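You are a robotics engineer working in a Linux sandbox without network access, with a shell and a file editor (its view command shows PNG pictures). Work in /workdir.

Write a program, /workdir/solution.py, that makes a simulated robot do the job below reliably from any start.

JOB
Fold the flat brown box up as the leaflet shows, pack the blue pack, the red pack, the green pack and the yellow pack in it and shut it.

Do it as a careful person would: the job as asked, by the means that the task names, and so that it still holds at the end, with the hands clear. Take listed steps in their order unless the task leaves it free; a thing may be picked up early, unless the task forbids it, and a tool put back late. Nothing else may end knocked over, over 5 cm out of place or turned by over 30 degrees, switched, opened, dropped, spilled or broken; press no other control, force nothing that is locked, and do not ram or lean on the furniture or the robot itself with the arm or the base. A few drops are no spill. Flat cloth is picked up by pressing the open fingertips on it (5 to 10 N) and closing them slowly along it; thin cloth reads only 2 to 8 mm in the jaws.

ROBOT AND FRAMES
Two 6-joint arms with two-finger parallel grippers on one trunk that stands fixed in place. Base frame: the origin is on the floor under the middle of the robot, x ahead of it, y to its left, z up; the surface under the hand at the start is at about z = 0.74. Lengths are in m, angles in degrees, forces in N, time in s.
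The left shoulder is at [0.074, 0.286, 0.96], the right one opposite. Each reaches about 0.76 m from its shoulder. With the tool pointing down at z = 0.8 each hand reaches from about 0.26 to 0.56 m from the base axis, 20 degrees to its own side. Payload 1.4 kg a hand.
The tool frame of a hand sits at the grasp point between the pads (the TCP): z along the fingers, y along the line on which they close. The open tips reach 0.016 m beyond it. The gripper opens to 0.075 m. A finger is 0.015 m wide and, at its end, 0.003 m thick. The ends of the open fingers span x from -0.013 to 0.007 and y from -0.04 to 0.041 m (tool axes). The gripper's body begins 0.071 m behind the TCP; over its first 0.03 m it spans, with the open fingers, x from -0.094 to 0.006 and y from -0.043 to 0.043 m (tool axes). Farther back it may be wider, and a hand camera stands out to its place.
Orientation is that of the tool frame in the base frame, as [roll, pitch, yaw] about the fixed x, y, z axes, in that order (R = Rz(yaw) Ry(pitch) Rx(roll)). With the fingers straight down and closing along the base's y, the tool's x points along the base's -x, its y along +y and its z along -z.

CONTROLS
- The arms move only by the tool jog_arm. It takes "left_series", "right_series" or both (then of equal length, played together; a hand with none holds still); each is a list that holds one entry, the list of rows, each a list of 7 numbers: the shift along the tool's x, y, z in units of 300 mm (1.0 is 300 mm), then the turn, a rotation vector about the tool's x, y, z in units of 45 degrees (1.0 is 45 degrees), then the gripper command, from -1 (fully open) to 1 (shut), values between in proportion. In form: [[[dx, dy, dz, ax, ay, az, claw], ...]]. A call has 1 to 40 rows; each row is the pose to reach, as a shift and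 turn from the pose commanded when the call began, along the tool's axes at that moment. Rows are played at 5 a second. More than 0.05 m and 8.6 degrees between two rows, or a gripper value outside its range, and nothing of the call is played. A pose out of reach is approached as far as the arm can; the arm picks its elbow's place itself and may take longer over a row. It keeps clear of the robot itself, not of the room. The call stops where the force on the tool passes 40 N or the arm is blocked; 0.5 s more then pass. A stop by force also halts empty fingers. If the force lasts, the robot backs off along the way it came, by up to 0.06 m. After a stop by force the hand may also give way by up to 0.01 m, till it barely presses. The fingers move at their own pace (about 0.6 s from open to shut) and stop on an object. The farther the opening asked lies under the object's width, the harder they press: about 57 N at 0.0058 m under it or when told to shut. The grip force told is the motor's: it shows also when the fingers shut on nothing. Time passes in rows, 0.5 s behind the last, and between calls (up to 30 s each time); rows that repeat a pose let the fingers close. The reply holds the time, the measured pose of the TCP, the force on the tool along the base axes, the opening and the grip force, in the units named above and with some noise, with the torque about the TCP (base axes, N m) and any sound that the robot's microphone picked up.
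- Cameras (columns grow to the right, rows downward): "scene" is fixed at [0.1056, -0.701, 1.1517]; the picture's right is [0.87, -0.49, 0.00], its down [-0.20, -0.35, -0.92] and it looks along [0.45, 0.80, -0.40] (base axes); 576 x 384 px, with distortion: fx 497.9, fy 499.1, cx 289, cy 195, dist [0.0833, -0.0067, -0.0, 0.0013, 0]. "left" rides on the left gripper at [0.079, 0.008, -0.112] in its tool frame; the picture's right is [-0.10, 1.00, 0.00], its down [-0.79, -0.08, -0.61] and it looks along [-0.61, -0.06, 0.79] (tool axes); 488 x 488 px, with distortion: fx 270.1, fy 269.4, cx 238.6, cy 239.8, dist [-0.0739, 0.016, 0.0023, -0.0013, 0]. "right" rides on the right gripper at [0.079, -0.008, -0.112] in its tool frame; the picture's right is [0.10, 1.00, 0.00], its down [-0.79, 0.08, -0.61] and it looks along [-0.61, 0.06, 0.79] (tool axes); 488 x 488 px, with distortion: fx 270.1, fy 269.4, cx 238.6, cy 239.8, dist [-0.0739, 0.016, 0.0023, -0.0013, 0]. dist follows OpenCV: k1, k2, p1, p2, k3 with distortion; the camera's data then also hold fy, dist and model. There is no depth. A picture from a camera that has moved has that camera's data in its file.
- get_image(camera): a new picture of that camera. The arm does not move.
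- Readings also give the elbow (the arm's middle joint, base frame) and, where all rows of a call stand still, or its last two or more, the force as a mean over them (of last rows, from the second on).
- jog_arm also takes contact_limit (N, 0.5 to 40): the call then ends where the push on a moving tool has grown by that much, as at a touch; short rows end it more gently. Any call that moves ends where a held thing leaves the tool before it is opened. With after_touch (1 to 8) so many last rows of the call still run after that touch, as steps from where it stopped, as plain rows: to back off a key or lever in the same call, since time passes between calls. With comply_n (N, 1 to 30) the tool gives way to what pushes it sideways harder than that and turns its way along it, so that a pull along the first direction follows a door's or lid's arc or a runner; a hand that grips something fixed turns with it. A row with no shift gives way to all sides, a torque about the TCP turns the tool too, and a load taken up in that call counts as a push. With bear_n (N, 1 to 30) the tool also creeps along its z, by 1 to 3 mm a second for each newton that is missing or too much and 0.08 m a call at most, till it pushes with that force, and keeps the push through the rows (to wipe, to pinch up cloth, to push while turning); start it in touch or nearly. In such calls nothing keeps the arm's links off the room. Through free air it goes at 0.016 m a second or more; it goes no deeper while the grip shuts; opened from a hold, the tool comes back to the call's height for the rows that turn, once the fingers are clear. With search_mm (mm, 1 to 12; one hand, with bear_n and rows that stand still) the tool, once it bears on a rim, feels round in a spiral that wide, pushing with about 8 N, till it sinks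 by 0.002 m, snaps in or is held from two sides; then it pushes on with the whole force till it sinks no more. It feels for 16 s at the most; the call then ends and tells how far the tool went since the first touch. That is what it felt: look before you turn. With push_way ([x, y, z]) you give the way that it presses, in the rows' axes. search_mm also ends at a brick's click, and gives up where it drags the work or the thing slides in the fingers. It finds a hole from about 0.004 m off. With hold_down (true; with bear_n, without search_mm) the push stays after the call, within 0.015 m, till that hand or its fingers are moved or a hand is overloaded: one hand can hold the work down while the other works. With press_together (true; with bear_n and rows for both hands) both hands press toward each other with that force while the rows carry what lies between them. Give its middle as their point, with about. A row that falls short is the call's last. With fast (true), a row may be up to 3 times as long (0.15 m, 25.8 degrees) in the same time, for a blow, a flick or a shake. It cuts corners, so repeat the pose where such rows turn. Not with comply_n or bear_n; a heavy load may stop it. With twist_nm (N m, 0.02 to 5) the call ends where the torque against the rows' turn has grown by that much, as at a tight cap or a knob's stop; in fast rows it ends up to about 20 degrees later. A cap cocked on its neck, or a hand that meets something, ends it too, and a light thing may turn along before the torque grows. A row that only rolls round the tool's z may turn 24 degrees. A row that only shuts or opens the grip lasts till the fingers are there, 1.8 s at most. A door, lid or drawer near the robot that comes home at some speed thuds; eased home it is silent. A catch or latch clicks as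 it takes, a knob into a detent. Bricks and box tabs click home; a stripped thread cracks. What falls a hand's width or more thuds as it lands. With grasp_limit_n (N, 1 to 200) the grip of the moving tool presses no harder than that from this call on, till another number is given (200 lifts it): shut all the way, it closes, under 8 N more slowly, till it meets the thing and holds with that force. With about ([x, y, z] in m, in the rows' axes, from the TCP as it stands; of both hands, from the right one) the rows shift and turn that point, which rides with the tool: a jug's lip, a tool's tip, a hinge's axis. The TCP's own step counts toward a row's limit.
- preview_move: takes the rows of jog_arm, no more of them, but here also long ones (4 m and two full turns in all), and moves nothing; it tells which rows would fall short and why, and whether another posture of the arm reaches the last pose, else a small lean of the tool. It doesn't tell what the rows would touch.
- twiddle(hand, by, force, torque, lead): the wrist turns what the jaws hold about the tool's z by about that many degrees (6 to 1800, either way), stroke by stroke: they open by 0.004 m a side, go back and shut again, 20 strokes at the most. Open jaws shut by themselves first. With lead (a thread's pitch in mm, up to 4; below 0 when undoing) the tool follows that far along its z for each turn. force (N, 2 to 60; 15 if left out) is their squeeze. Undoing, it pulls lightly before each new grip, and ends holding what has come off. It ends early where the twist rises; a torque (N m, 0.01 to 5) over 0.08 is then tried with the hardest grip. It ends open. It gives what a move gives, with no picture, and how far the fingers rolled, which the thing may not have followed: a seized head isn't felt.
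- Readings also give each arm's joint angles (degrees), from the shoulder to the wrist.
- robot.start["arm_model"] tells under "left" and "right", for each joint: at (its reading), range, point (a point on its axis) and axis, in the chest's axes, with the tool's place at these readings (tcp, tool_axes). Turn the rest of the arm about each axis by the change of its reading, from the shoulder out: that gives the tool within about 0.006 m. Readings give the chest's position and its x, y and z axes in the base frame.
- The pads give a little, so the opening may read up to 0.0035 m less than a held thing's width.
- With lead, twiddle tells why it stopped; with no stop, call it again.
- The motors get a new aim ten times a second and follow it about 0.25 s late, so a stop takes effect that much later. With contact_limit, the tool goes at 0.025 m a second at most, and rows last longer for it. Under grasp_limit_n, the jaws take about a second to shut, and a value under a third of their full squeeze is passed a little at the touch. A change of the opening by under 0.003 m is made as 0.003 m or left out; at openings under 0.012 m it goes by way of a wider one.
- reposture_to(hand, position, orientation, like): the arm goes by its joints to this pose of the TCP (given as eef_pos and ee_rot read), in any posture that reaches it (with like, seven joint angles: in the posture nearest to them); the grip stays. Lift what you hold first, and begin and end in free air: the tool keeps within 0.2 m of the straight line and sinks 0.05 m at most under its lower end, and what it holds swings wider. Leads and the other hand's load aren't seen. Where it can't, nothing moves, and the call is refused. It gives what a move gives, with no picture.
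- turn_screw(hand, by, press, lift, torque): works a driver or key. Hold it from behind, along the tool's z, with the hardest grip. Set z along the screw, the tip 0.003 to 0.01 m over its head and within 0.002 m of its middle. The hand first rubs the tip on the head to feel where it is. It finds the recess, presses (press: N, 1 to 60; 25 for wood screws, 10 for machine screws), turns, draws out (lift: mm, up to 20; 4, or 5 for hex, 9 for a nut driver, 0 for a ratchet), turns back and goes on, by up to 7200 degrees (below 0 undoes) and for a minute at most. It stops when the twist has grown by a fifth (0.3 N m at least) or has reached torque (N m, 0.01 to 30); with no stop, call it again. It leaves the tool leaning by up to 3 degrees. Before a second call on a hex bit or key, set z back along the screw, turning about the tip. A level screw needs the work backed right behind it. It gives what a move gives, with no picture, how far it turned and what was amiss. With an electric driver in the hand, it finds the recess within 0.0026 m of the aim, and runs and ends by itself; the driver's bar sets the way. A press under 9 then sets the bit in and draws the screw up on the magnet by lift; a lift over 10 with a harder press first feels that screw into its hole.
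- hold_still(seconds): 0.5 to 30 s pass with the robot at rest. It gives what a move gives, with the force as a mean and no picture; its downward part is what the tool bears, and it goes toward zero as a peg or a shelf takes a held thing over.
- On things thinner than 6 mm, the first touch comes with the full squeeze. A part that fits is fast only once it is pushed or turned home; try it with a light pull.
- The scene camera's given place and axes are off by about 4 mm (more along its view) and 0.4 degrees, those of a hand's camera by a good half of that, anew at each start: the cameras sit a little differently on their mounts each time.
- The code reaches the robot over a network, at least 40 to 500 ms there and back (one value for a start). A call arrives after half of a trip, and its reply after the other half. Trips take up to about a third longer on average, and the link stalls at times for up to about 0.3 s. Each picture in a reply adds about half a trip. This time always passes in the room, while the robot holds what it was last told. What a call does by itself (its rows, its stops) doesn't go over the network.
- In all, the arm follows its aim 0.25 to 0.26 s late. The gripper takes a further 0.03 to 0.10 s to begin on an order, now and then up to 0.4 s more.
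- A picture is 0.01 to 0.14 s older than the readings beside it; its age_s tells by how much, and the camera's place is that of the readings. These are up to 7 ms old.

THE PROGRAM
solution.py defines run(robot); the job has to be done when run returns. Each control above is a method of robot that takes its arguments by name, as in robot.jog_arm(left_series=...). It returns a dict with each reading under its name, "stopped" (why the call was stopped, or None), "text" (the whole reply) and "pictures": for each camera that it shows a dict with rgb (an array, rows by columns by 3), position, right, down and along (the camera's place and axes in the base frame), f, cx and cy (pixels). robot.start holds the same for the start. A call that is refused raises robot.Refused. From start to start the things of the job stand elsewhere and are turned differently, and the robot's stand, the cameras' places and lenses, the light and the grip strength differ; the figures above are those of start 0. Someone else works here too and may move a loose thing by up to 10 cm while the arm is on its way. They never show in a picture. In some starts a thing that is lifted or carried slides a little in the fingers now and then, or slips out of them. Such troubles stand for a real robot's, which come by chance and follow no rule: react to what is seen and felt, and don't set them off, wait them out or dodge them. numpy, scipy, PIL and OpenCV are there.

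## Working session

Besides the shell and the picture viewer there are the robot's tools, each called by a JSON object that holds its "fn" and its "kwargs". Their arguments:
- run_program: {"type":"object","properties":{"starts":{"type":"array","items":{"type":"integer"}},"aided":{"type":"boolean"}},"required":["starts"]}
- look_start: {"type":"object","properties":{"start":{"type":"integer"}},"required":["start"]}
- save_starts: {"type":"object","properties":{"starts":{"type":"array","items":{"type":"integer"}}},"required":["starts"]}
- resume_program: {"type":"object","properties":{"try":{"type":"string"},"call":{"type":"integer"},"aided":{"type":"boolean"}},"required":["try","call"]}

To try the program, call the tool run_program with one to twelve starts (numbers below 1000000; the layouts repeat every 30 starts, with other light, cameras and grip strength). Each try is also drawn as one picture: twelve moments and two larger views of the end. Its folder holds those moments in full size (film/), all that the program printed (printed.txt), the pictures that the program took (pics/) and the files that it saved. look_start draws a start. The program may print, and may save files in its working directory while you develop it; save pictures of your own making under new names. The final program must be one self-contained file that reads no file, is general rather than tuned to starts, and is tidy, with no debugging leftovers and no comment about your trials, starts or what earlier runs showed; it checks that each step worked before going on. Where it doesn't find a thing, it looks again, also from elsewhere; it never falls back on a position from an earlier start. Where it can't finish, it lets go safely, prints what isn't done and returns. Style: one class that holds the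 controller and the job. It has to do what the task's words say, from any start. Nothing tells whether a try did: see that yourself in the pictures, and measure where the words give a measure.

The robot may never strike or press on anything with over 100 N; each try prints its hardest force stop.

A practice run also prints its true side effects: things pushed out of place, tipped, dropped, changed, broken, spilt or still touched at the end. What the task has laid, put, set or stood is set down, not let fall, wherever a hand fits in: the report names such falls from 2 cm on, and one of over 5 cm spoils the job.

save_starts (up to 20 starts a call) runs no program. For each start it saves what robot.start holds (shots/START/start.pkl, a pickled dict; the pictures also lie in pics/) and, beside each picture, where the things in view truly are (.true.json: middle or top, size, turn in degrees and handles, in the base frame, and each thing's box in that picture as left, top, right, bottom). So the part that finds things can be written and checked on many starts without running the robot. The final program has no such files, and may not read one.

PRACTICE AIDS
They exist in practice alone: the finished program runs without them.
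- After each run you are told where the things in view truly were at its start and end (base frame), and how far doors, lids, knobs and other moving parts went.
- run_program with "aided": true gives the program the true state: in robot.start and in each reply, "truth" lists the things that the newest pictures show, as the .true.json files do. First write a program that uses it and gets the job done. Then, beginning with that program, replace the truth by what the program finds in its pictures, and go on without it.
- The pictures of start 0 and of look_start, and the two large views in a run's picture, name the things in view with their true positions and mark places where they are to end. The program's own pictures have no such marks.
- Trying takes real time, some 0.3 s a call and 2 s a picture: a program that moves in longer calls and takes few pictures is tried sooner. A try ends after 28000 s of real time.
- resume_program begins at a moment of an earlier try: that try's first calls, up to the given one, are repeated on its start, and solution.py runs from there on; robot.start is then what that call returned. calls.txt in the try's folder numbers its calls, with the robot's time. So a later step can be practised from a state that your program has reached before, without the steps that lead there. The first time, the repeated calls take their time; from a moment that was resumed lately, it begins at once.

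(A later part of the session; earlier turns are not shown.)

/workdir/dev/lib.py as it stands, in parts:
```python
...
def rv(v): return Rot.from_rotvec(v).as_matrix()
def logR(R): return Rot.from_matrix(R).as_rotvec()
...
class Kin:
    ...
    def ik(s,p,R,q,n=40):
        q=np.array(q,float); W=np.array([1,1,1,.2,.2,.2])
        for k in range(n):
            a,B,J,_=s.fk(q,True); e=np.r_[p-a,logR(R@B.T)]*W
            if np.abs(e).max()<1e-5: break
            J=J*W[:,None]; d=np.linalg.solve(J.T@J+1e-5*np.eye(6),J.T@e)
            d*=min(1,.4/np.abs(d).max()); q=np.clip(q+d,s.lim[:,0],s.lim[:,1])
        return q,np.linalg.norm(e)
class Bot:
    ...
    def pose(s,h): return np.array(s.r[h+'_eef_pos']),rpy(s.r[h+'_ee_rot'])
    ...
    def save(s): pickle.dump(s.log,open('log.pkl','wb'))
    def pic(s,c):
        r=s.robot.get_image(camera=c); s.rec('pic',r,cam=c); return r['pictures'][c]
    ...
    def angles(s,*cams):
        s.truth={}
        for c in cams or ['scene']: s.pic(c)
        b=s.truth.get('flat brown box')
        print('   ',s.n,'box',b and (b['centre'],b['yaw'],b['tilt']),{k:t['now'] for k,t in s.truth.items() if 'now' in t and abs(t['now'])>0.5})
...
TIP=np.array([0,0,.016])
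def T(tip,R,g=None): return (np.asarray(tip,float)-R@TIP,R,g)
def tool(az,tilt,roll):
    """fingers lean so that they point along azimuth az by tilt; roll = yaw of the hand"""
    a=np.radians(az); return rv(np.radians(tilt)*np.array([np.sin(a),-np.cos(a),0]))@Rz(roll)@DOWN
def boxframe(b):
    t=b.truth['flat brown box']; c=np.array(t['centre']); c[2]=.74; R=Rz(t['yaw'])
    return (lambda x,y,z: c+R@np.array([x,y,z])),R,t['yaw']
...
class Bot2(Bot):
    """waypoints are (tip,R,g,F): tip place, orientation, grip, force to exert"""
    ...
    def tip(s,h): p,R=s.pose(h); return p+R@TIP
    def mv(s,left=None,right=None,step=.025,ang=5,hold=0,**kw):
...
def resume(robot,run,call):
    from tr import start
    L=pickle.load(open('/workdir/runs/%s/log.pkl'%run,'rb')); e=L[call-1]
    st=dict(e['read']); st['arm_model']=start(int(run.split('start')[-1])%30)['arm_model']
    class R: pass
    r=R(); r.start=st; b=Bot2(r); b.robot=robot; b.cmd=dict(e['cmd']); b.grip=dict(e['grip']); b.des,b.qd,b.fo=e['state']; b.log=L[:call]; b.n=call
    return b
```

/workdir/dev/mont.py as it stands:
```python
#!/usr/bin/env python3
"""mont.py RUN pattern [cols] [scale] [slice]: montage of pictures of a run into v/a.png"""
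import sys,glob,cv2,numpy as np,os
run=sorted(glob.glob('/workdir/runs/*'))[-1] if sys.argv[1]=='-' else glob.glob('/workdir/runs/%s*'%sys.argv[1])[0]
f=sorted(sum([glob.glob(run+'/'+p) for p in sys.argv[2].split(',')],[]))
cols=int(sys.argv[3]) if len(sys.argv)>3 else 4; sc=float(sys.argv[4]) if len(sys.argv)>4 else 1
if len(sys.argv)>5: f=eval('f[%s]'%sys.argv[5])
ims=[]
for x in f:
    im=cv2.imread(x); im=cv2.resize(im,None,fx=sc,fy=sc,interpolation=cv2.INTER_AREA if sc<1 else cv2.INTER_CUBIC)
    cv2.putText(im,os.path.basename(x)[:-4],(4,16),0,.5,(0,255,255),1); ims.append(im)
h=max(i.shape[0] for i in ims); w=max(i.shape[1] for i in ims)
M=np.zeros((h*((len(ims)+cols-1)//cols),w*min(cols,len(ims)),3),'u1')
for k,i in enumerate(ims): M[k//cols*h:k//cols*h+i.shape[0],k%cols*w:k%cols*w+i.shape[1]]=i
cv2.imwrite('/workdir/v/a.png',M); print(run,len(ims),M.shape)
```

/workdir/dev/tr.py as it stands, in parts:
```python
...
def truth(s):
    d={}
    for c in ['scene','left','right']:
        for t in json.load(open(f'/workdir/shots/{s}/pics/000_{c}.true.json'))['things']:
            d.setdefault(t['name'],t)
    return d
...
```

{"fn": "resume_program", "kwargs": {"try": "018_start14", "call": 8, "aided": true}}

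```text
start 14: the program crashed; ended at 28 s after 14 calls; force stops 0; side effects: none; picture: runs/021_start14/film.png
truly, at the start (base frame, m): flat brown box middle [0.405, 0.094, 0.741], turned -2.0 degrees; blue pack middle [0.277, -0.298, 0.755], turned -61.0 degrees; flat brown box inside top [0.405, 0.095, 0.743], turned -2.0 degrees; red pack middle [0.456, -0.223, 0.754], turned 81.0 degrees; green pack middle [0.317, -0.181, 0.75], turned 179.0 degrees; yellow pack middle [0.385, -0.183, 0.749], turned 22.0 degrees; flat brown box left side middle [0.285, 0.097, 0.741], turned to 0.0 degrees (shut 90.0, open 0.0); flat brown box left front ear middle [0.282, -0.002, 0.741], turned to -0.0 degrees (shut 90.0, open 0.0); flat brown box left back ear middle [0.289, 0.194, 0.741], turned to 0.0 degrees (shut 90.0, open 0.0); flat brown box front wall middle [0.402, -0.003, 0.741], turned to -0.0 degrees (shut 90.0, open 0.0); flat brown box wall top middle [0.401, -0.029, 0.741], turned to -0.0 degrees (shut 90.0, open 0.0); flat brown box inner wall middle [0.4, -0.054, 0.741], turned to 0.0 degrees (shut 90.0, open 0.0); flat brown box back wall middle [0.408, 0.19, 0.741], turned to -0.0 degrees (shut 90.0, open 0.0); flat brown box left lid wing middle [0.302, 0.288, 0.741], turned to 0.0 degrees (shut 90.0, open 0.0); flat brown box right side middle [0.524, 0.09, 0.741], turned to 0.0 degrees (shut 90.0, open 0.0); flat brown box right front ear middle [0.52, -0.009, 0.741], turned to -0.0 degrees (shut 90.0, open 0.0)
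truly, at the end (base frame, m): flat brown box middle [0.403, 0.094, 0.742], turned -2.0 degrees; blue pack middle [0.277, -0.298, 0.755], turned -61.0 degrees; flat brown box inside top [0.403, 0.095, 0.743], turned -2.0 degrees; red pack middle [0.456, -0.223, 0.754], turned 81.0 degrees; green pack middle [0.317, -0.181, 0.75], turned 179.0 degrees; yellow pack middle [0.385, -0.183, 0.749], turned 22.0 degrees; flat brown box left side middle [0.284, 0.098, 0.742], turned to 0.1 degrees (shut 90.0, open 0.0); flat brown box left front ear middle [0.28, -0.001, 0.742], turned to 0.0 degrees (shut 90.0, open 0.0); flat brown box left back ear middle [0.288, 0.194, 0.742], turned to 0.0 degrees (shut 90.0, open 0.0); flat brown box front wall middle [0.4, -0.003, 0.742], turned to 0.1 degrees (shut 90.0, open 0.0); flat brown box wall top middle [0.399, -0.029, 0.742], turned to 0.0 degrees (shut 90.0, open 0.0); flat brown box back wall middle [0.407, 0.19, 0.742], turned to -0.0 degrees (shut 90.0, open 0.0); flat brown box inner wall middle [0.398, -0.054, 0.742], turned to -0.0 degrees (shut 90.0, open 0.0); flat brown box lid middle [0.41, 0.282, 0.741], turned to -0.0 degrees (shut 90.0, open 0.0); flat brown box right side middle [0.522, 0.089, 0.742], turned to 0.0 degrees (shut 90.0, open 0.0); flat brown box right front ear middle [0.518, -0.01, 0.742], turned to 0.0 degrees (shut 90.0, open 0.0)
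truly, parts that move: flat brown box left side turns from 90 (shut) to 0 (open) degrees: 0 at the start, 0 to 12.3 on the way, 0.1 at the end; flat brown box left front ear turns from 90 (shut) to 0 (open) degrees: -0 at the start, -0 to -0 on the way, 0 at the end; flat brown box left back ear turns from 90 (shut) to 0 (open) degrees: 0 at the start, 0 to 0 on the way, 0 at the end; flat brown box front wall turns from 90 (shut) to 0 (open) degrees: -0 at the start, -0 to 0.1 on the way, 0.1 at the end; flat brown box wall top turns from 90 (shut) to 0 (open) degrees: -0 at the start, -0 to -0 on the way, 0 at the end; flat brown box inner wall turns from 90 (shut) to 0 (open) degrees: 0 at the start, 0 to 0 on the way, -0 at the end; flat brown box back wall turns from 90 (shut) to 0 (open) degrees: -0 at the start, -0 to -0 on the way, -0 at the end; flat brown box left lid wing turns from 90 (shut) to 0 (open) degrees: 0 at the start, 0 to 0 on the way, 0 at the end
Traceback (most recent call last):
  File "solution.py", line 24, in run
    b.mv(left=[W(1,.06,.02,s,.035),W(1,.055,0,s,.035)],hold=1,grasp_limit_n=200); b.show('left')
    ~~~~^^^^^^^^^^^^^^^^^^^^^^^^^^^^^^^^^^^^^^^^^^^^^^^^^^^^^^^^^^^^^^^^^^^^^^^^
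  File "/workdir/dev/lib.py", line 146, in mv
    return s.rows(paths,**kw)
           ~~~~~~^^^^^^^^^^^^
  File "/workdir/dev/lib.py", line 76, in rows
    if any('out of reach' in l for l in extra): s.save(); raise RuntimeError(extra)
                                                          ^^^^^^^^^^^^^^^^^^^^^^^^^
RuntimeError: ["left hand out of reach, approached as far as the arm can: row 7 (row 7: the arm would meet the robot's body; short by 0.004 m and 3.0 degrees)"]
```

```bash
cd /workdir; ./o
```

```text
    9 box ([0.405, 0.094, 0.742], -2.0, 0) {}
bite 11 l tip [0.2852 0.0762 0.7422] err [-4.1 -1.8 -0.7] rot [ 0.   0.5 -0.2] F [-4.3 -0.2 22.3] dq [-0.8  5.7  1.5 -2.9 -4.7 -0.8]
     w 0.0545 14.4
    12 box ([0.405, 0.094, 0.741], -2.0, 0) {}
10 13 l tip [0.2864 0.0758 0.7472] err [-3.4 -2.2 -0.2] rot [ 0.3 -0.1 -0.3] F [-4.5  0.6 22.8] dq [-1.1  5.8  1.  -6.3 -2.7 -1.9]
     w 0.054 11.3
    14 box ([0.405, 0.094, 0.741], -2.0, 0) {'left side': 12.3}
20 15 l tip [0.2974 0.0741 0.7486] err [ 6.2 -3.9 -3.2] rot [-0.2 -1.7 -0.4] F [-3.2  0.3 22.8] dq [-0.6  5.4  1.4 -9.2 -1.2 -2.6]
     w 0.0317 0.1
    16 box ([0.404, 0.094, 0.741], -2.0, 0) {}
30 17 l tip [0.3121 0.0715 0.7442] err [ 18.6  -6.4 -11.7] rot [-1.3 -4.1 -1. ] F [-0.6  0.  19. ] dq [ -0.2   5.    1.3 -10.8  -0.6  -2.8]
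     w 0.0 40.2
    18 box ([0.403, 0.093, 0.741], -2.0, 0) {}
rest 20 l tip [0.2795 0.0811 0.7716] err [-3.9  2.8 -1.3] rot [ 0.3  1.4 -0.1] F [ 1.1 -0.6 -0.1] dq [ 0.6 -1.4  1.  -1.6  1.6  1.1]
     w 0.065 0.1
    21 box ([0.403, 0.094, 0.742], -2.0, 0) {}
  call 22  None ["left hand out of reach, approached as far as the arm can: row 7 (row 7: the arm would meet the robot's body; short by 0.004 m and 3.0 degrees)"]
Traceback (most recent call last):
  File "solution.py", line 24, in run
    b.mv(left=[W(1,.06,.02,s,.035),W(1,.055,0,s,.035)],hold=1,grasp_limit_n=200); b.show('left')
    ~~~~^^^^^^^^^^^^^^^^^^^^^^^^^^^^^^^^^^^^^^^^^^^^^^^^^^^^^^^^^^^^^^^^^^^^^^^^
  File "/workdir/dev/lib.py", line 146, in mv
    return s.rows(paths,**kw)
           ~~~~~~^^^^^^^^^^^^
  File "/workdir/dev/lib.py", line 76, in rows
    if any('out of reach' in l for l in extra): s.save(); raise RuntimeError(extra)
                                                          ^^^^^^^^^^^^^^^^^^^^^^^^^
RuntimeError: ["left hand out of reach, approached as far as the arm can: row 7 (row 7: the arm would meet the robot's body; short by 0.004 m and 3.0 degrees)"]
```

```bash
cd /workdir; cat > solution.py <<'E'
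import sys; sys.path.insert(0,'/workdir/dev')
from lib import *
def run(robot):
    sys.stdout=open('out.txt','w',buffering=1)
    b=resume(robot,'018_start14',8); b.angles('left')
    def wait(t): b.r=robot.hold_still(seconds=t); b.n+=1; b.log.append(None)
    B0,RB,yaw=boxframe(b); B=lambda x,y,z: B0(-x,y,z)
    O=lambda t: tool(yaw,-t,yaw-90)
    y=-.02; t0=-2.1; z0=.0029; L=.045; uh=.0965
    sin=lambda d: np.sin(np.radians(d)); cos=lambda d: np.cos(np.radians(d))
    def W(k,u,z,s,w,Fz=0,g=None,Fu=0):
        return (B(uh+u-k*w/2*cos(s),y,z0+z-k*w/2*sin(s)),O(t0+s),1-w/.0375 if g is None else g,RB@[-Fu,0,-Fz])
    def st(tag):
        b.pic('left'); a=b.truth['left side']['now']; s=np.degrees(np.arcsin(-b.pose('left')[1][:,2]@RB[:,0]))-t0; w=b.r['left_opening']
        print(tag,'t',b.r['t'],'s %.1f a %.1f'%(s,a),'w',w,'N',b.r['left_finger_force'],'edge-tip %.2f'%(1e3*(L*sin(a)-w*sin(s))),'inner',(b.tip('left')+w/2*RB@[cos(s),0,-sin(s)]).round(4)); return w
    def chord(I,e,s): return I*cos(s)+np.sqrt(max(0,L*L-(e+I*sin(s))**2))
    I=.022
    b.mv(left=[W(-1,-I,.008,0,.074),W(-1,-I,0,0,.074,24)],step=.008); st('down')
    b.mv(left=W(-1,-I,0,0,L+I,24,1),hold=5,grasp_limit_n=20); st('bite')
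    for s in (2,4,6,8,8,8,10,11,12,13,14,15,16,18,20,22,25):
        b.mv(left=W(-1,-I,0,s,chord(I,0,s),24,1),ang=3)
        if st(s)<.06: break
        if s==8: wait(3)
    b.save()
E
```

```text
(no output)
```

{"fn": "resume_program", "kwargs": {"try": "018_start14", "call": 8, "aided": true}}

```text
start 14: the program ran to its end; ended at 37 s after 30 calls; force stops 0; side effects: kit box is still touched; picture: runs/022_start14/film.png
truly, at the start (base frame, m): flat brown box middle [0.405, 0.094, 0.741], turned -2.0 degrees; blue pack middle [0.277, -0.298, 0.755], turned -61.0 degrees; flat brown box inside top [0.405, 0.095, 0.743], turned -2.0 degrees; red pack middle [0.456, -0.223, 0.754], turned 81.0 degrees; green pack middle [0.317, -0.181, 0.75], turned 179.0 degrees; yellow pack middle [0.385, -0.183, 0.749], turned 22.0 degrees; flat brown box left side middle [0.285, 0.097, 0.741], turned to 0.0 degrees (shut 90.0, open 0.0); flat brown box left front ear middle [0.282, -0.002, 0.741], turned to -0.0 degrees (shut 90.0, open 0.0); flat brown box left back ear middle [0.289, 0.194, 0.741], turned to 0.0 degrees (shut 90.0, open 0.0); flat brown box front wall middle [0.402, -0.003, 0.741], turned to -0.0 degrees (shut 90.0, open 0.0); flat brown box wall top middle [0.401, -0.029, 0.741], turned to -0.0 degrees (shut 90.0, open 0.0); flat brown box inner wall middle [0.4, -0.054, 0.741], turned to 0.0 degrees (shut 90.0, open 0.0); flat brown box back wall middle [0.408, 0.19, 0.741], turned to -0.0 degrees (shut 90.0, open 0.0); flat brown box left lid wing middle [0.302, 0.288, 0.741], turned to 0.0 degrees (shut 90.0, open 0.0); flat brown box right side middle [0.524, 0.09, 0.741], turned to 0.0 degrees (shut 90.0, open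 0.0); flat brown box right front ear middle [0.52, -0.009, 0.741], turned to -0.0 degrees (shut 90.0, open 0.0)
truly, at the end (base frame, m): flat brown box middle [0.406, 0.094, 0.741], turned -2.0 degrees; blue pack middle [0.277, -0.298, 0.755], turned -61.0 degrees; flat brown box inside top [0.406, 0.095, 0.743], turned -2.0 degrees; red pack middle [0.456, -0.223, 0.754], turned 81.0 degrees; green pack middle [0.317, -0.181, 0.75], turned 179.0 degrees; yellow pack middle [0.385, -0.183, 0.749], turned 22.0 degrees; flat brown box left side middle [0.287, 0.097, 0.743], turned to 4.6 degrees (shut 90.0, open 0.0); flat brown box left front ear middle [0.285, -0.002, 0.743], turned to 0.0 degrees (shut 90.0, open 0.0); flat brown box left back ear middle [0.29, 0.193, 0.743], turned to 0.0 degrees (shut 90.0, open 0.0); flat brown box front wall middle [0.404, -0.003, 0.742], turned to 0.1 degrees (shut 90.0, open 0.0); flat brown box wall top middle [0.403, -0.029, 0.742], turned to -0.0 degrees (shut 90.0, open 0.0); flat brown box back wall middle [0.409, 0.19, 0.742], turned to 0.0 degrees (shut 90.0, open 0.0); flat brown box inner wall middle [0.402, -0.054, 0.742], turned to -0.0 degrees (shut 90.0, open 0.0); flat brown box left lid wing middle [0.303, 0.288, 0.742], turned to 0.0 degrees (shut 90.0, open 0.0); flat brown box right side middle [0.525, 0.09, 0.742], turned to 0.0 degrees (shut 90.0, open 0.0); flat brown box right front ear middle [0.522, -0.009, 0.742], turned to 0.2 degrees (shut 90.0, open 0.0)
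truly, parts that move: flat brown box left side turns from 90 (shut) to 0 (open) degrees: 0 at the start, 0 to 20.2 on the way, 4.6 at the end; flat brown box left front ear turns from 90 (shut) to 0 (open) degrees: -0 at the start, -0 to -0 on the way, 0 at the end; flat brown box left back ear turns from 90 (shut) to 0 (open) degrees: 0 at the start, 0 to 0 on the way, 0 at the end; flat brown box front wall turns from 90 (shut) to 0 (open) degrees: -0 at the start, -0 to 0.1 on the way, 0.1 at the end; flat brown box wall top turns from 90 (shut) to 0 (open) degrees: -0 at the start, -0 to -0 on the way, -0 at the end; flat brown box inner wall turns from 90 (shut) to 0 (open) degrees: 0 at the start, 0 to 0 on the way, -0 at the end; flat brown box back wall turns from 90 (shut) to 0 (open) degrees: -0 at the start, -0 to -0 on the way, 0 at the end; flat brown box left lid wing turns from 90 (shut) to 0 (open) degrees: 0 at the start, 0 to 0 on the way, 0 at the end
```

```bash
cd /workdir; ./o; python3 - <<'E'
import glob,cv2,numpy as np
r=sorted(glob.glob('/workdir/runs/*'))[-1]; f=sorted(glob.glob(r+'/pics/*left.png'))
f=f[2::2][:8]
cv2.imwrite('/workdir/v/a.png',np.hstack([cv2.resize(cv2.imread(x)[185:265,140:200],None,fx=4,fy=4,interpolation=cv2.INTER_CUBIC) for x in f]))
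E
```

```text
    9 box ([0.405, 0.094, 0.742], -2.0, 0) {}
down t 14.4 s 0.4 a 0.0 w 0.0747 N 0.1 edge-tip -0.52 inner [0.3275 0.0758 0.7408]
bite t 16.2 s 0.4 a 0.7 w 0.0701 N 20.4 edge-tip 0.06 inner [0.3282 0.0751 0.7415]
2 t 17.1 s 1.3 a 2.5 w 0.0701 N 19.9 edge-tip 0.37 inner [0.3285 0.0752 0.7417]
4 t 17.9 s 3.1 a 5.5 w 0.0699 N 19.4 edge-tip 0.53 inner [0.3282 0.0751 0.7418]
6 t 18.8 s 5.0 a 8.6 w 0.0697 N 18.5 edge-tip 0.65 inner [0.3284 0.0749 0.7419]
8 t 19.6 s 7.1 a 11.9 w 0.0695 N 16.9 edge-tip 0.69 inner [0.3284 0.0752 0.742 ]
8 t 24.1 s 7.4 a 12.3 w 0.0695 N 16.3 edge-tip 0.64 inner [0.3285 0.0752 0.742 ]
8 t 28.4 s 7.5 a 12.3 w 0.0693 N 15.9 edge-tip 0.54 inner [0.3283 0.0752 0.742 ]
10 t 32.9 s 9.2 a 15.3 w 0.069 N 19.3 edge-tip 0.84 inner [0.3289 0.0753 0.742 ]
11 t 33.7 s 10.2 a 16.8 w 0.069 N 18.5 edge-tip 0.79 inner [0.3287 0.075  0.7422]
12 t 34.5 s 11.5 a 18.8 w 0.0688 N 17.6 edge-tip 0.79 inner [0.3289 0.0751 0.7421]
13 t 35.4 s 12.4 a 20.2 w 0.0686 N 16.8 edge-tip 0.81 inner [0.3289 0.0751 0.7421]
14 t 36.6 s 13.2 a 4.6 w 0.0589 N 0.2 edge-tip -9.84 inner [0.3268 0.0743 0.7424]
```

View /workdir/v/a.png

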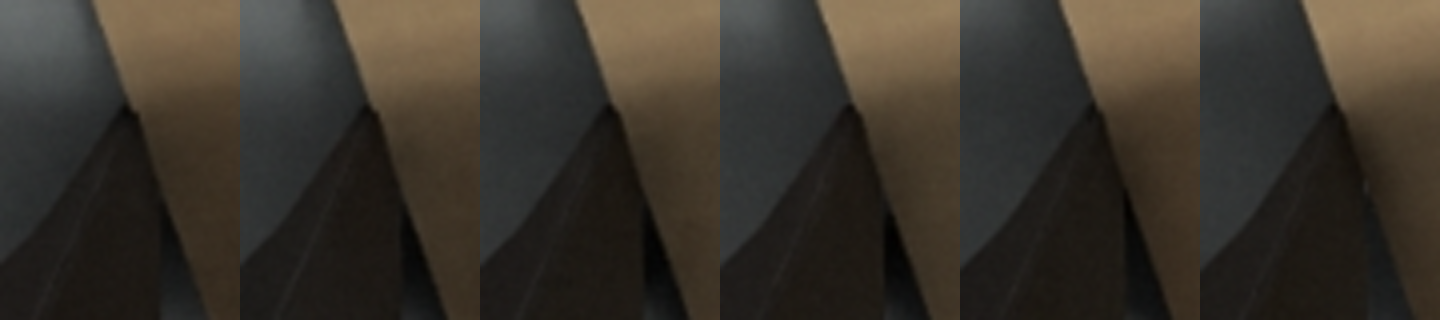

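```bash
cd /workdir; python3 - <<'E'
s=open('solution.py').read()
s=s.replace(",24)",",31)").replace(",24,",",31,").replace("grasp_limit_n=20","grasp_limit_n=26").replace("(2,4,6,8,8,8,10,11,12,13,14,15,16,18,20,22,25)","(3,6,9,12,14,16,18,20,22,24,26,28,30)").replace("<.06:","<chord(I,0,s)-.006:")
open('solution.py','w').write(s)
E
```

```text
(no output)
```

{"fn": "resume_program", "kwargs": {"try": "018_start14", "call": 8, "aided": true}}

```text
start 14: the program ran to its end; ended at 25 s after 17 calls; force stops 0; side effects: kit box is still touched; picture: runs/023_start14/film.png
truly, at the start (base frame, m): flat brown box middle [0.405, 0.094, 0.741], turned -2.0 degrees; blue pack middle [0.277, -0.298, 0.755], turned -61.0 degrees; flat brown box inside top [0.405, 0.095, 0.743], turned -2.0 degrees; red pack middle [0.456, -0.223, 0.754], turned 81.0 degrees; green pack middle [0.317, -0.181, 0.75], turned 179.0 degrees; yellow pack middle [0.385, -0.183, 0.749], turned 22.0 degrees; flat brown box left side middle [0.285, 0.097, 0.741], turned to 0.0 degrees (shut 90.0, open 0.0); flat brown box left front ear middle [0.282, -0.002, 0.741], turned to -0.0 degrees (shut 90.0, open 0.0); flat brown box left back ear middle [0.289, 0.194, 0.741], turned to 0.0 degrees (shut 90.0, open 0.0); flat brown box front wall middle [0.402, -0.003, 0.741], turned to -0.0 degrees (shut 90.0, open 0.0); flat brown box wall top middle [0.401, -0.029, 0.741], turned to -0.0 degrees (shut 90.0, open 0.0); flat brown box inner wall middle [0.4, -0.054, 0.741], turned to 0.0 degrees (shut 90.0, open 0.0); flat brown box back wall middle [0.408, 0.19, 0.741], turned to -0.0 degrees (shut 90.0, open 0.0); flat brown box left lid wing middle [0.302, 0.288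, 0.741], turned to 0.0 degrees (shut 90.0, open 0.0); flat brown box right side middle [0.524, 0.09, 0.741], turned to 0.0 degrees (shut 90.0, open 0.0); flat brown box right front ear middle [0.52, -0.009, 0.741], turned to -0.0 degrees (shut 90.0, open 0.0)
truly, at the end (base frame, m): flat brown box middle [0.405, 0.093, 0.741], turned -2.0 degrees; blue pack middle [0.277, -0.298, 0.755], turned -61.0 degrees; flat brown box inside top [0.405, 0.095, 0.743], turned -2.0 degrees; red pack middle [0.456, -0.223, 0.754], turned 81.0 degrees; green pack middle [0.317, -0.181, 0.75], turned 179.0 degrees; yellow pack middle [0.385, -0.183, 0.749], turned 22.0 degrees; flat brown box left side middle [0.286, 0.097, 0.743], turned to 4.6 degrees (shut 90.0, open 0.0); flat brown box left front ear middle [0.283, -0.002, 0.743], turned to 0.0 degrees (shut 90.0, open 0.0); flat brown box front wall middle [0.402, -0.003, 0.742], turned to 0.0 degrees (shut 90.0, open 0.0); flat brown box left back ear middle [0.289, 0.193, 0.743], turned to 0.0 degrees (shut 90.0, open 0.0); flat brown box wall top middle [0.401, -0.029, 0.742], turned to -0.0 degrees (shut 90.0, open 0.0); flat brown box back wall middle [0.408, 0.19, 0.742], turned to 0.0 degrees (shut 90.0, open 0.0); flat brown box inner wall middle [0.4, -0.055, 0.742], turned to 0.0 degrees (shut 90.0, open 0.0); flat brown box right side middle [0.524, 0.09, 0.742], turned to 0.0 degrees (shut 90.0, open 0.0); flat brown box left lid wing middle [0.302, 0.288, 0.742], turned to 0.0 degrees (shut 90.0, open 0.0); flat brown box right front ear middle [0.521, -0.01, 0.742], turned to 0.0 degrees (shut 90.0, open 0.0)
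truly, parts that move: flat brown box left side turns from 90 (shut) to 0 (open) degrees: 0 at the start, 0 to 21.7 on the way, 4.6 at the end; flat brown box left front ear turns from 90 (shut) to 0 (open) degrees: -0 at the start, -0 to -0 on the way, 0 at the end; flat brown box left back ear turns from 90 (shut) to 0 (open) degrees: 0 at the start, 0 to 0 on the way, 0 at the end; flat brown box front wall turns from 90 (shut) to 0 (open) degrees: -0 at the start, -0 to -0 on the way, 0 at the end; flat brown box wall top turns from 90 (shut) to 0 (open) degrees: -0 at the start, -0 to -0 on the way, -0 at the end; flat brown box inner wall turns from 90 (shut) to 0 (open) degrees: 0 at the start, 0 to 0 on the way, 0 at the end; flat brown box back wall turns from 90 (shut) to 0 (open) degrees: -0 at the start, -0 to -0 on the way, 0 at the end; flat brown box left lid wing turns from 90 (shut) to 0 (open) degrees: 0 at the start, 0 to 0 on the way, 0 at the end
```

```bash
cd /workdir; ./o
```

```text
    9 box ([0.405, 0.094, 0.742], -2.0, 0) {}
down t 15.2 s 1.2 a 0.0 w 0.0747 N 0.1 edge-tip -1.57 inner [0.3241 0.08   0.7366]
bite t 17.0 s 0.8 a 0.8 w 0.0695 N 23.0 edge-tip -0.34 inner [0.3262 0.0781 0.7382]
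3 t 18.1 s 2.5 a 4.0 w 0.0693 N 22.2 edge-tip 0.11 inner [0.3266 0.0779 0.739 ]
6 t 19.7 s 5.6 a 8.8 w 0.0692 N 25.2 edge-tip 0.13 inner [0.3266 0.0777 0.7393]
9 t 20.5 s 8.2 a 13.5 w 0.0688 N 23.5 edge-tip 0.70 inner [0.3271 0.0772 0.7399]
12 t 22.1 s 11.5 a 18.5 w 0.0682 N 24.6 edge-tip 0.69 inner [0.3273 0.0772 0.7401]
14 t 22.9 s 13.3 a 21.7 w 0.0678 N 22.9 edge-tip 1.05 inner [0.3278 0.0768 0.7407]
16 t 24.5 s 13.9 a 4.6 w 0.0346 N 0.0 edge-tip -4.70 inner [0.3237 0.0748 0.7425]
```

```bash
cd /workdir; cat dev/flat.py; cat dev/an4.py | head -60; python3 dev/mont.py 022 'pics/*left.png' 3 1.0 '[2,8,13]' 2>/dev/null; python3 dev/mont.py 022 'pics/*left.png' 3 1.2 2::5
```

```text
from lib import *; import cv2
from scipy.ndimage import map_coordinates
HALF=np.array([(0,-167),(36,-167),(37,-170),(70,-170),(71,-167),(89,-167),(89,-124),(96,-124),(96,-119),(96.5,-127),(131,-127),(140,-108),(140,-72),(141.5,-72),(141.5,72),(140,72),(140,103),(131,122),(98,122),(93,124),(104,131),(113,140),(122,152),(129,166),(129,234),(94,249),(92,256),(87,258),(75,293.5),(0,293.5)])/1e3
def samples(half,step=.004):
    P=[];N=[]
    for a,b in zip(half[:-1],half[1:]):
        L=np.linalg.norm(b-a)
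        if L<.0075: continue
        n=max(1,int(L/step)); t=(np.arange(n)+.5)/n; t=(.002+t*(L-.004))/L
        P.append(a+t[:,None]*(b-a)); N.append(np.tile([(b-a)[1]/L,-(b-a)[0]/L],(n,1)))
    P=np.vstack(P);N=np.vstack(N); return np.r_[P,P*[-1,1]],np.r_[N,N*[-1,1]]
def fit(c,cen,yaw,pose=None,half=HALF):
    P,N=samples(half); Rb=Rz(yaw); X=np.c_[P,0*P[:,0]]@Rb.T+[cen[0],cen[1],.743]; Nn=np.c_[N,0*N[:,0]]@Rb.T
    im=c['rgb'].astype('f4'); br=cv2.GaussianBlur(im[...,0]-im[...,2],(0,0),.7); lum=cv2.blur(im.max(2),(3,3)); dark=cv2.dilate(cv2.morphologyEx((lum<62).astype('u1'),cv2.MORPH_OPEN,np.ones((6,6),'u1')),np.ones((5,5),'u1'))
    p0,R0=pose or campose(c); x=np.zeros(6)
    ps=lambda x:(p0+x[:3],rv(x[3:])@R0)
    for rng in (24,16,10,6,4,3,3):
        uv=project(c,X,ps(x)); n=project(c,X+Nn*.001,ps(x))-uv; t=project(c,X+np.cross([0,0,1],Nn)*.001,ps(x))-uv; t/=np.linalg.norm(t,axis=1)[:,None]
        m=np.c_[t[:,1],-t[:,0]]; m*=np.sign((m*n).sum(1))[:,None]
        d=np.arange(-rng-1,rng+1.01,.5); S=uv[:,None]+d[None,:,None]*m[:,None]
        v=map_coordinates(br,[S[...,1],S[...,0]],order=1,mode='nearest'); g=v[:,:-2]-v[:,2:]; d=d[1:-1]
        j=g[:,1:-1].argmax(1)+1; i=np.arange(len(j)); a,b,e=g[i,j-1],g[i,j],g[i,j+1]
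        off=d[j]+.5*np.clip(.5*(a-e)/np.minimum(a-2*b+e,-1e-6),-1,1); tgt=uv+off[:,None]*m
        ok=(b>6)&(tgt>3).all(1)&(tgt<np.array(br.shape[::-1])-4).all(1); ok&=map_coordinates(dark,[tgt[:,1],tgt[:,0]],order=0)==0
        for it in range(4):
            res=lambda x:((project(c,X[ok],ps(x))-tgt[ok])*m[ok]).sum(1)
            r=res(x); J=np.stack([(res(x+np.eye(6)[k]*1e-5)-r)/1e-5 for k in range(6)],1); w=1/(1+(r/(rng/5))**2)
            Pr=np.diag(1/np.r_[[.02]*3,[.1]*3]**2); Hs=J.T@(J*w[:,None])+Pr; x-=np.linalg.solve(Hs,J.T@(w*r)+Pr@x)
    r=res(x); return ps(x),ok.sum(),np.median(np.abs(r)),np.linalg.inv(Hs)
if __name__=='__main__':
    from an5 import ortho
    L=pickle.load(open('/workdir/runs/004_start14/log.pkl','rb')); acc=0;W=0;out=[]
    for e in L:
        if e['kind']=='pic' and e['cam']=='left':
            c=e['r']['pictures']['left']; pose,n,r,C=fit(c,[.405,.094],-1.6); p0,R0=campose(c)
            tp=np.array(e['read']['left_eef_pos']); tt=pose[0]+pose[1]@R0.T@(tp-p0)
            print(e['n'],n,round(r,2),'tcp err',np.round((tt-tp)*1e3,1),'rot',np.degrees(logR(pose[1]@R0.T)).round(1),'sd',(np.sqrt(np.diag(C))[:3]*1e3).round(1),e['read']['left_joint angles'])
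            if n>120 and r<.6:
                o=ortho(c,[.405,.094],-1.6,pose,.00025).astype('f4'); u,v=np.meshgrid(np.arange(-.2,.32,.00025),np.arange(-.16,.16,.00025))
                X=np.stack([v,u,0*u],-1)@Rz(-1.6).T+[.405,.094,.743]; D=X-pose[0]; w=(np.abs(D[...,2])/np.linalg.norm(D,axis=-1)**2)**4
                w*=cv2.erode((cv2.morphologyEx((o.max(2)>62).astype('u1'),cv2.MORPH_CLOSE,np.ones((25,25),'u1'))),np.ones((21,21),'u1'))
                acc=acc+o*w[...,None]; W=W+w
    im=(acc/(W[...,None]+1e-9)).astype('u1')[:660].copy()
    cv2.polylines(im,[np.round(np.c_[(HALF[:,1]+.2),(.16-HALF[:,0])]/.00025*8).astype('i4')],False,(255,0,0),1,cv2.LINE_AA,3)
    for y in (-.126,-.119,-.074,.074,.119,.257): cv2.line(im,(int((y+.2)/.00025),600),(int((y+.2)/.00025),900),(255,0,0))
    cv2.imwrite('/workdir/v/a.png',im[:,80:2000])
from lib import *; from tr import *
import sys,glob
run=glob.glob('/workdir/runs/%s*'%sys.argv[1])[0]; st=start(int(run.split('start')[-1])%30)
L=pickle.load(open(run+'/log.pkl','rb'))
for h in H:
    k=Kin(st['arm_model'][h],np.array(st['chest position']))
    for e in L:
        if e['kind']!='jog' or h+'_mean force' not in e['r'] or not int(sys.argv[2])<=e['n']<=int(sys.argv[3]): continue
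        r=e['r']; q=np.radians(np.array(r[h+'_joint angles'])[IDX]); p,R,J,P=k.fk(q,True)
        qc,_=k.ik(*e['cmd'][h],q); qm,_=k.ik(np.array(r[h+'_eef_pos']),rpy(r[h+'_ee_rot']),q)
        tau=-J.T@np.r_[r[h+'_mean force'],r[h+'_torque']]
        print(h[0],e['n'],np.degrees(qc-qm).round(2),tau.round(2),r[h+'_torque'])
/workdir/runs/022_start14 3 (586, 1758, 3)
```

View /workdir/v/a.png

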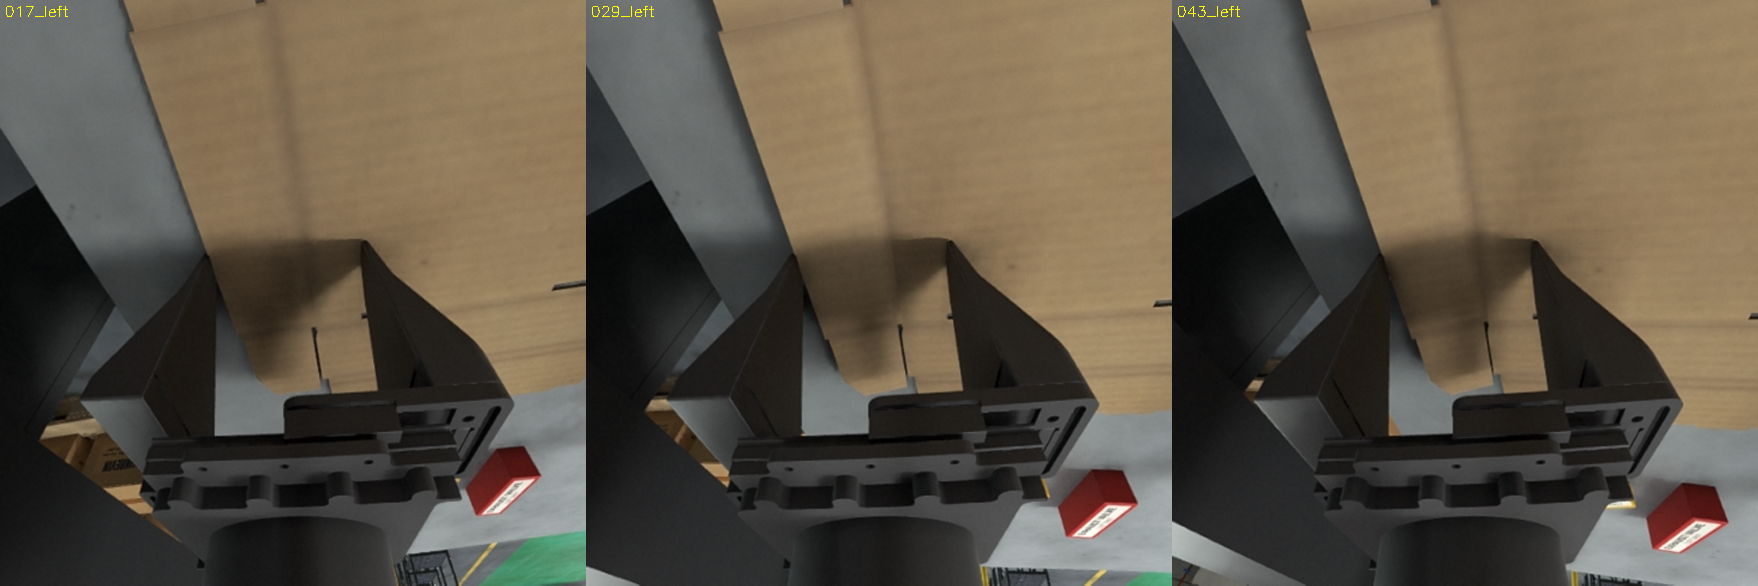

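```bash
cd /workdir; sed -i 's/I=.022/I=.006/; s/0,.074/0,.06/g; s/t0=-2.1/t0=-2.8/' solution.py; grep -n "0,.06" solution.py
```

```text
18:    b.mv(left=[W(-1,-I,.008,0,.06),W(-1,-I,0,0,.06,31)],step=.008); st('down')
```

{"fn": "resume_program", "kwargs": {"try": "018_start14", "call": 8, "aided": true}}

```text
start 14: the program ran to its end; ended at 26 s after 21 calls; force stops 0; side effects: kit box is still touched; kit box left side is still touched; picture: runs/024_start14/film.png
truly, at the start (base frame, m): flat brown box middle [0.405, 0.094, 0.741], turned -2.0 degrees; blue pack middle [0.277, -0.298, 0.755], turned -61.0 degrees; flat brown box inside top [0.405, 0.095, 0.743], turned -2.0 degrees; red pack middle [0.456, -0.223, 0.754], turned 81.0 degrees; green pack middle [0.317, -0.181, 0.75], turned 179.0 degrees; yellow pack middle [0.385, -0.183, 0.749], turned 22.0 degrees; flat brown box left side middle [0.285, 0.097, 0.741], turned to 0.0 degrees (shut 90.0, open 0.0); flat brown box left front ear middle [0.282, -0.002, 0.741], turned to -0.0 degrees (shut 90.0, open 0.0); flat brown box left back ear middle [0.289, 0.194, 0.741], turned to 0.0 degrees (shut 90.0, open 0.0); flat brown box front wall middle [0.402, -0.003, 0.741], turned to -0.0 degrees (shut 90.0, open 0.0); flat brown box wall top middle [0.401, -0.029, 0.741], turned to -0.0 degrees (shut 90.0, open 0.0); flat brown box inner wall middle [0.4, -0.054, 0.741], turned to 0.0 degrees (shut 90.0, open 0.0); flat brown box back wall middle [0.408, 0.19, 0.741], turned to -0.0 degrees (shut 90.0, open 0.0); flat brown box left lid wing middle [0.302, 0.288, 0.741], turned to 0.0 degrees (shut 90.0, open 0.0); flat brown box right side middle [0.524, 0.09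, 0.741], turned to 0.0 degrees (shut 90.0, open 0.0); flat brown box right front ear middle [0.52, -0.009, 0.741], turned to -0.0 degrees (shut 90.0, open 0.0)
truly, at the end (base frame, m): flat brown box middle [0.408, 0.094, 0.742], turned -1.0 degrees; blue pack middle [0.277, -0.298, 0.755], turned -61.0 degrees; flat brown box inside top [0.408, 0.095, 0.743], turned -1.0 degrees; red pack middle [0.456, -0.223, 0.754], turned 81.0 degrees; green pack middle [0.317, -0.181, 0.75], turned 179.0 degrees; yellow pack middle [0.385, -0.183, 0.749], turned 22.0 degrees; flat brown box left side middle [0.289, 0.097, 0.744], turned to 5.2 degrees (shut 90.0, open 0.0); flat brown box left front ear middle [0.287, -0.003, 0.744], turned to 0.0 degrees (shut 90.0, open 0.0); flat brown box left back ear middle [0.292, 0.193, 0.744], turned to 0.0 degrees (shut 90.0, open 0.0); flat brown box front wall middle [0.406, -0.003, 0.742], turned to 0.0 degrees (shut 90.0, open 0.0); flat brown box wall top middle [0.405, -0.029, 0.742], turned to -0.0 degrees (shut 90.0, open 0.0); flat brown box back wall middle [0.41, 0.19, 0.742], turned to 0.0 degrees (shut 90.0, open 0.0); flat brown box inner wall middle [0.404, -0.054, 0.742], turned to -0.0 degrees (shut 90.0, open 0.0); flat brown box left lid wing middle [0.304, 0.287, 0.742], turned to 0.0 degrees (shut 90.0, open 0.0); flat brown box right side middle [0.527, 0.091, 0.742], turned to 0.0 degrees (shut 90.0, open 0.0); flat brown box right front ear middle [0.525, -0.009, 0.742], turned to 0.0 degrees (shut 90.0, open 0.0)
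truly, parts that move: flat brown box left side turns from 90 (shut) to 0 (open) degrees: 0 at the start, 0 to 21.5 on the way, 5.2 at the end; flat brown box left front ear turns from 90 (shut) to 0 (open) degrees: -0 at the start, -0 to -0 on the way, 0 at the end; flat brown box left back ear turns from 90 (shut) to 0 (open) degrees: 0 at the start, 0 to 0 on the way, 0 at the end; flat brown box front wall turns from 90 (shut) to 0 (open) degrees: -0 at the start, -0 to -0 on the way, 0 at the end; flat brown box wall top turns from 90 (shut) to 0 (open) degrees: -0 at the start, -0 to -0 on the way, -0 at the end; flat brown box inner wall turns from 90 (shut) to 0 (open) degrees: 0 at the start, 0 to 0 on the way, -0 at the end; flat brown box back wall turns from 90 (shut) to 0 (open) degrees: -0 at the start, -0 to -0 on the way, 0 at the end; flat brown box left lid wing turns from 90 (shut) to 0 (open) degrees: 0 at the start, 0 to 0 on the way, 0 at the end
```

```bash
cd /workdir; ./o
```

```text
    9 box ([0.405, 0.094, 0.742], -2.0, 0) {}
down t 15.4 s 1.5 a 0.0 w 0.0597 N 0.1 edge-tip -1.56 inner [0.3061 0.0796 0.7369]
bite t 17.2 s 0.9 a 0.7 w 0.0515 N 24.9 edge-tip -0.26 inner [0.3081 0.0773 0.7384]
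3 t 18.3 s 3.0 a 3.5 w 0.0515 N 24.0 edge-tip 0.05 inner [0.3085 0.0773 0.739 ]
6 t 19.1 s 5.9 a 7.1 w 0.0513 N 23.5 edge-tip 0.29 inner [0.3083 0.0769 0.7392]
9 t 20.0 s 8.8 a 10.9 w 0.0511 N 22.6 edge-tip 0.69 inner [0.3089 0.0764 0.74  ]
12 t 21.5 s 12.0 a 14.4 w 0.0507 N 25.1 edge-tip 0.65 inner [0.309  0.0765 0.7401]
14 t 22.4 s 13.8 a 16.7 w 0.0507 N 24.4 edge-tip 0.84 inner [0.3096 0.0761 0.7408]
16 t 23.4 s 16.0 a 19.3 w 0.0505 N 23.6 edge-tip 0.96 inner [0.3099 0.0757 0.7411]
18 t 24.4 s 17.7 a 21.5 w 0.0503 N 22.4 edge-tip 1.20 inner [0.3102 0.0755 0.7414]
20 t 25.9 s 19.5 a 5.2 w 0.0274 N 0.1 edge-tip -5.07 inner [0.3051 0.0743 0.7425]
```

```bash
cd /workdir; cat > solution.py <<'E'
import sys; sys.path.insert(0,'/workdir/dev')
from lib import *
def run(robot):
    sys.stdout=open('out.txt','w',buffering=1)
    b=Bot2(robot); b.angles()
    B,RB,yaw=boxframe(b); rng=np.random.default_rng(1)
    b.mv(right=([.3,-.33,.93],),step=.045)
    for h,sg in (('left',1),('right',-1)):
        n=0; az0=-40*sg; tries=0
        while n<14 and tries<3000:
            tries+=1
            tip=B(rng.uniform(-.14,.1),rng.uniform(-.14,.2),rng.uniform(.05,.13)); R=tool(az0+rng.uniform(-120,120),rng.uniform(0,45),az0+rng.uniform(-100,100))
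            cam=tip+R@[.079,0,-.128]; d=R@[-.61,0,.79]
            if d[2]>-.55 or tip[0]<.33: continue
            look=cam+d*(.74-cam[2])/d[2]
            if np.linalg.norm(look-B(0,.04,0))>.16: continue
            q=b.qd[h]; a=b.des[h]; ok=True; w=logR(a[1].T@R)
            for t in np.linspace(.1,1,10):
                Rt=a[1]@rv(w*t); q,e=b.kin[h].ik(a[0]+(tip-a[0])*t-Rt@TIP,Rt,q)
                if e>1e-4 or (np.abs(q[3:])>np.radians([83,83,112])).any(): ok=False; break
            if not ok: continue
            b.mv(**{h:(tip,R,-1)},step=.04,ang=7.5,hold=2); b.pic(h); n+=1
        print(h,n,tries)
        if h=='left':
            b.mv(left=(b.des[h][0]+[0,0,.03],),step=.04); b.mv(left=([.33,.36,.9],tool(0,10,0)),step=.04,ang=7.5)
    b.save()
E
```

```text
(no output)
```

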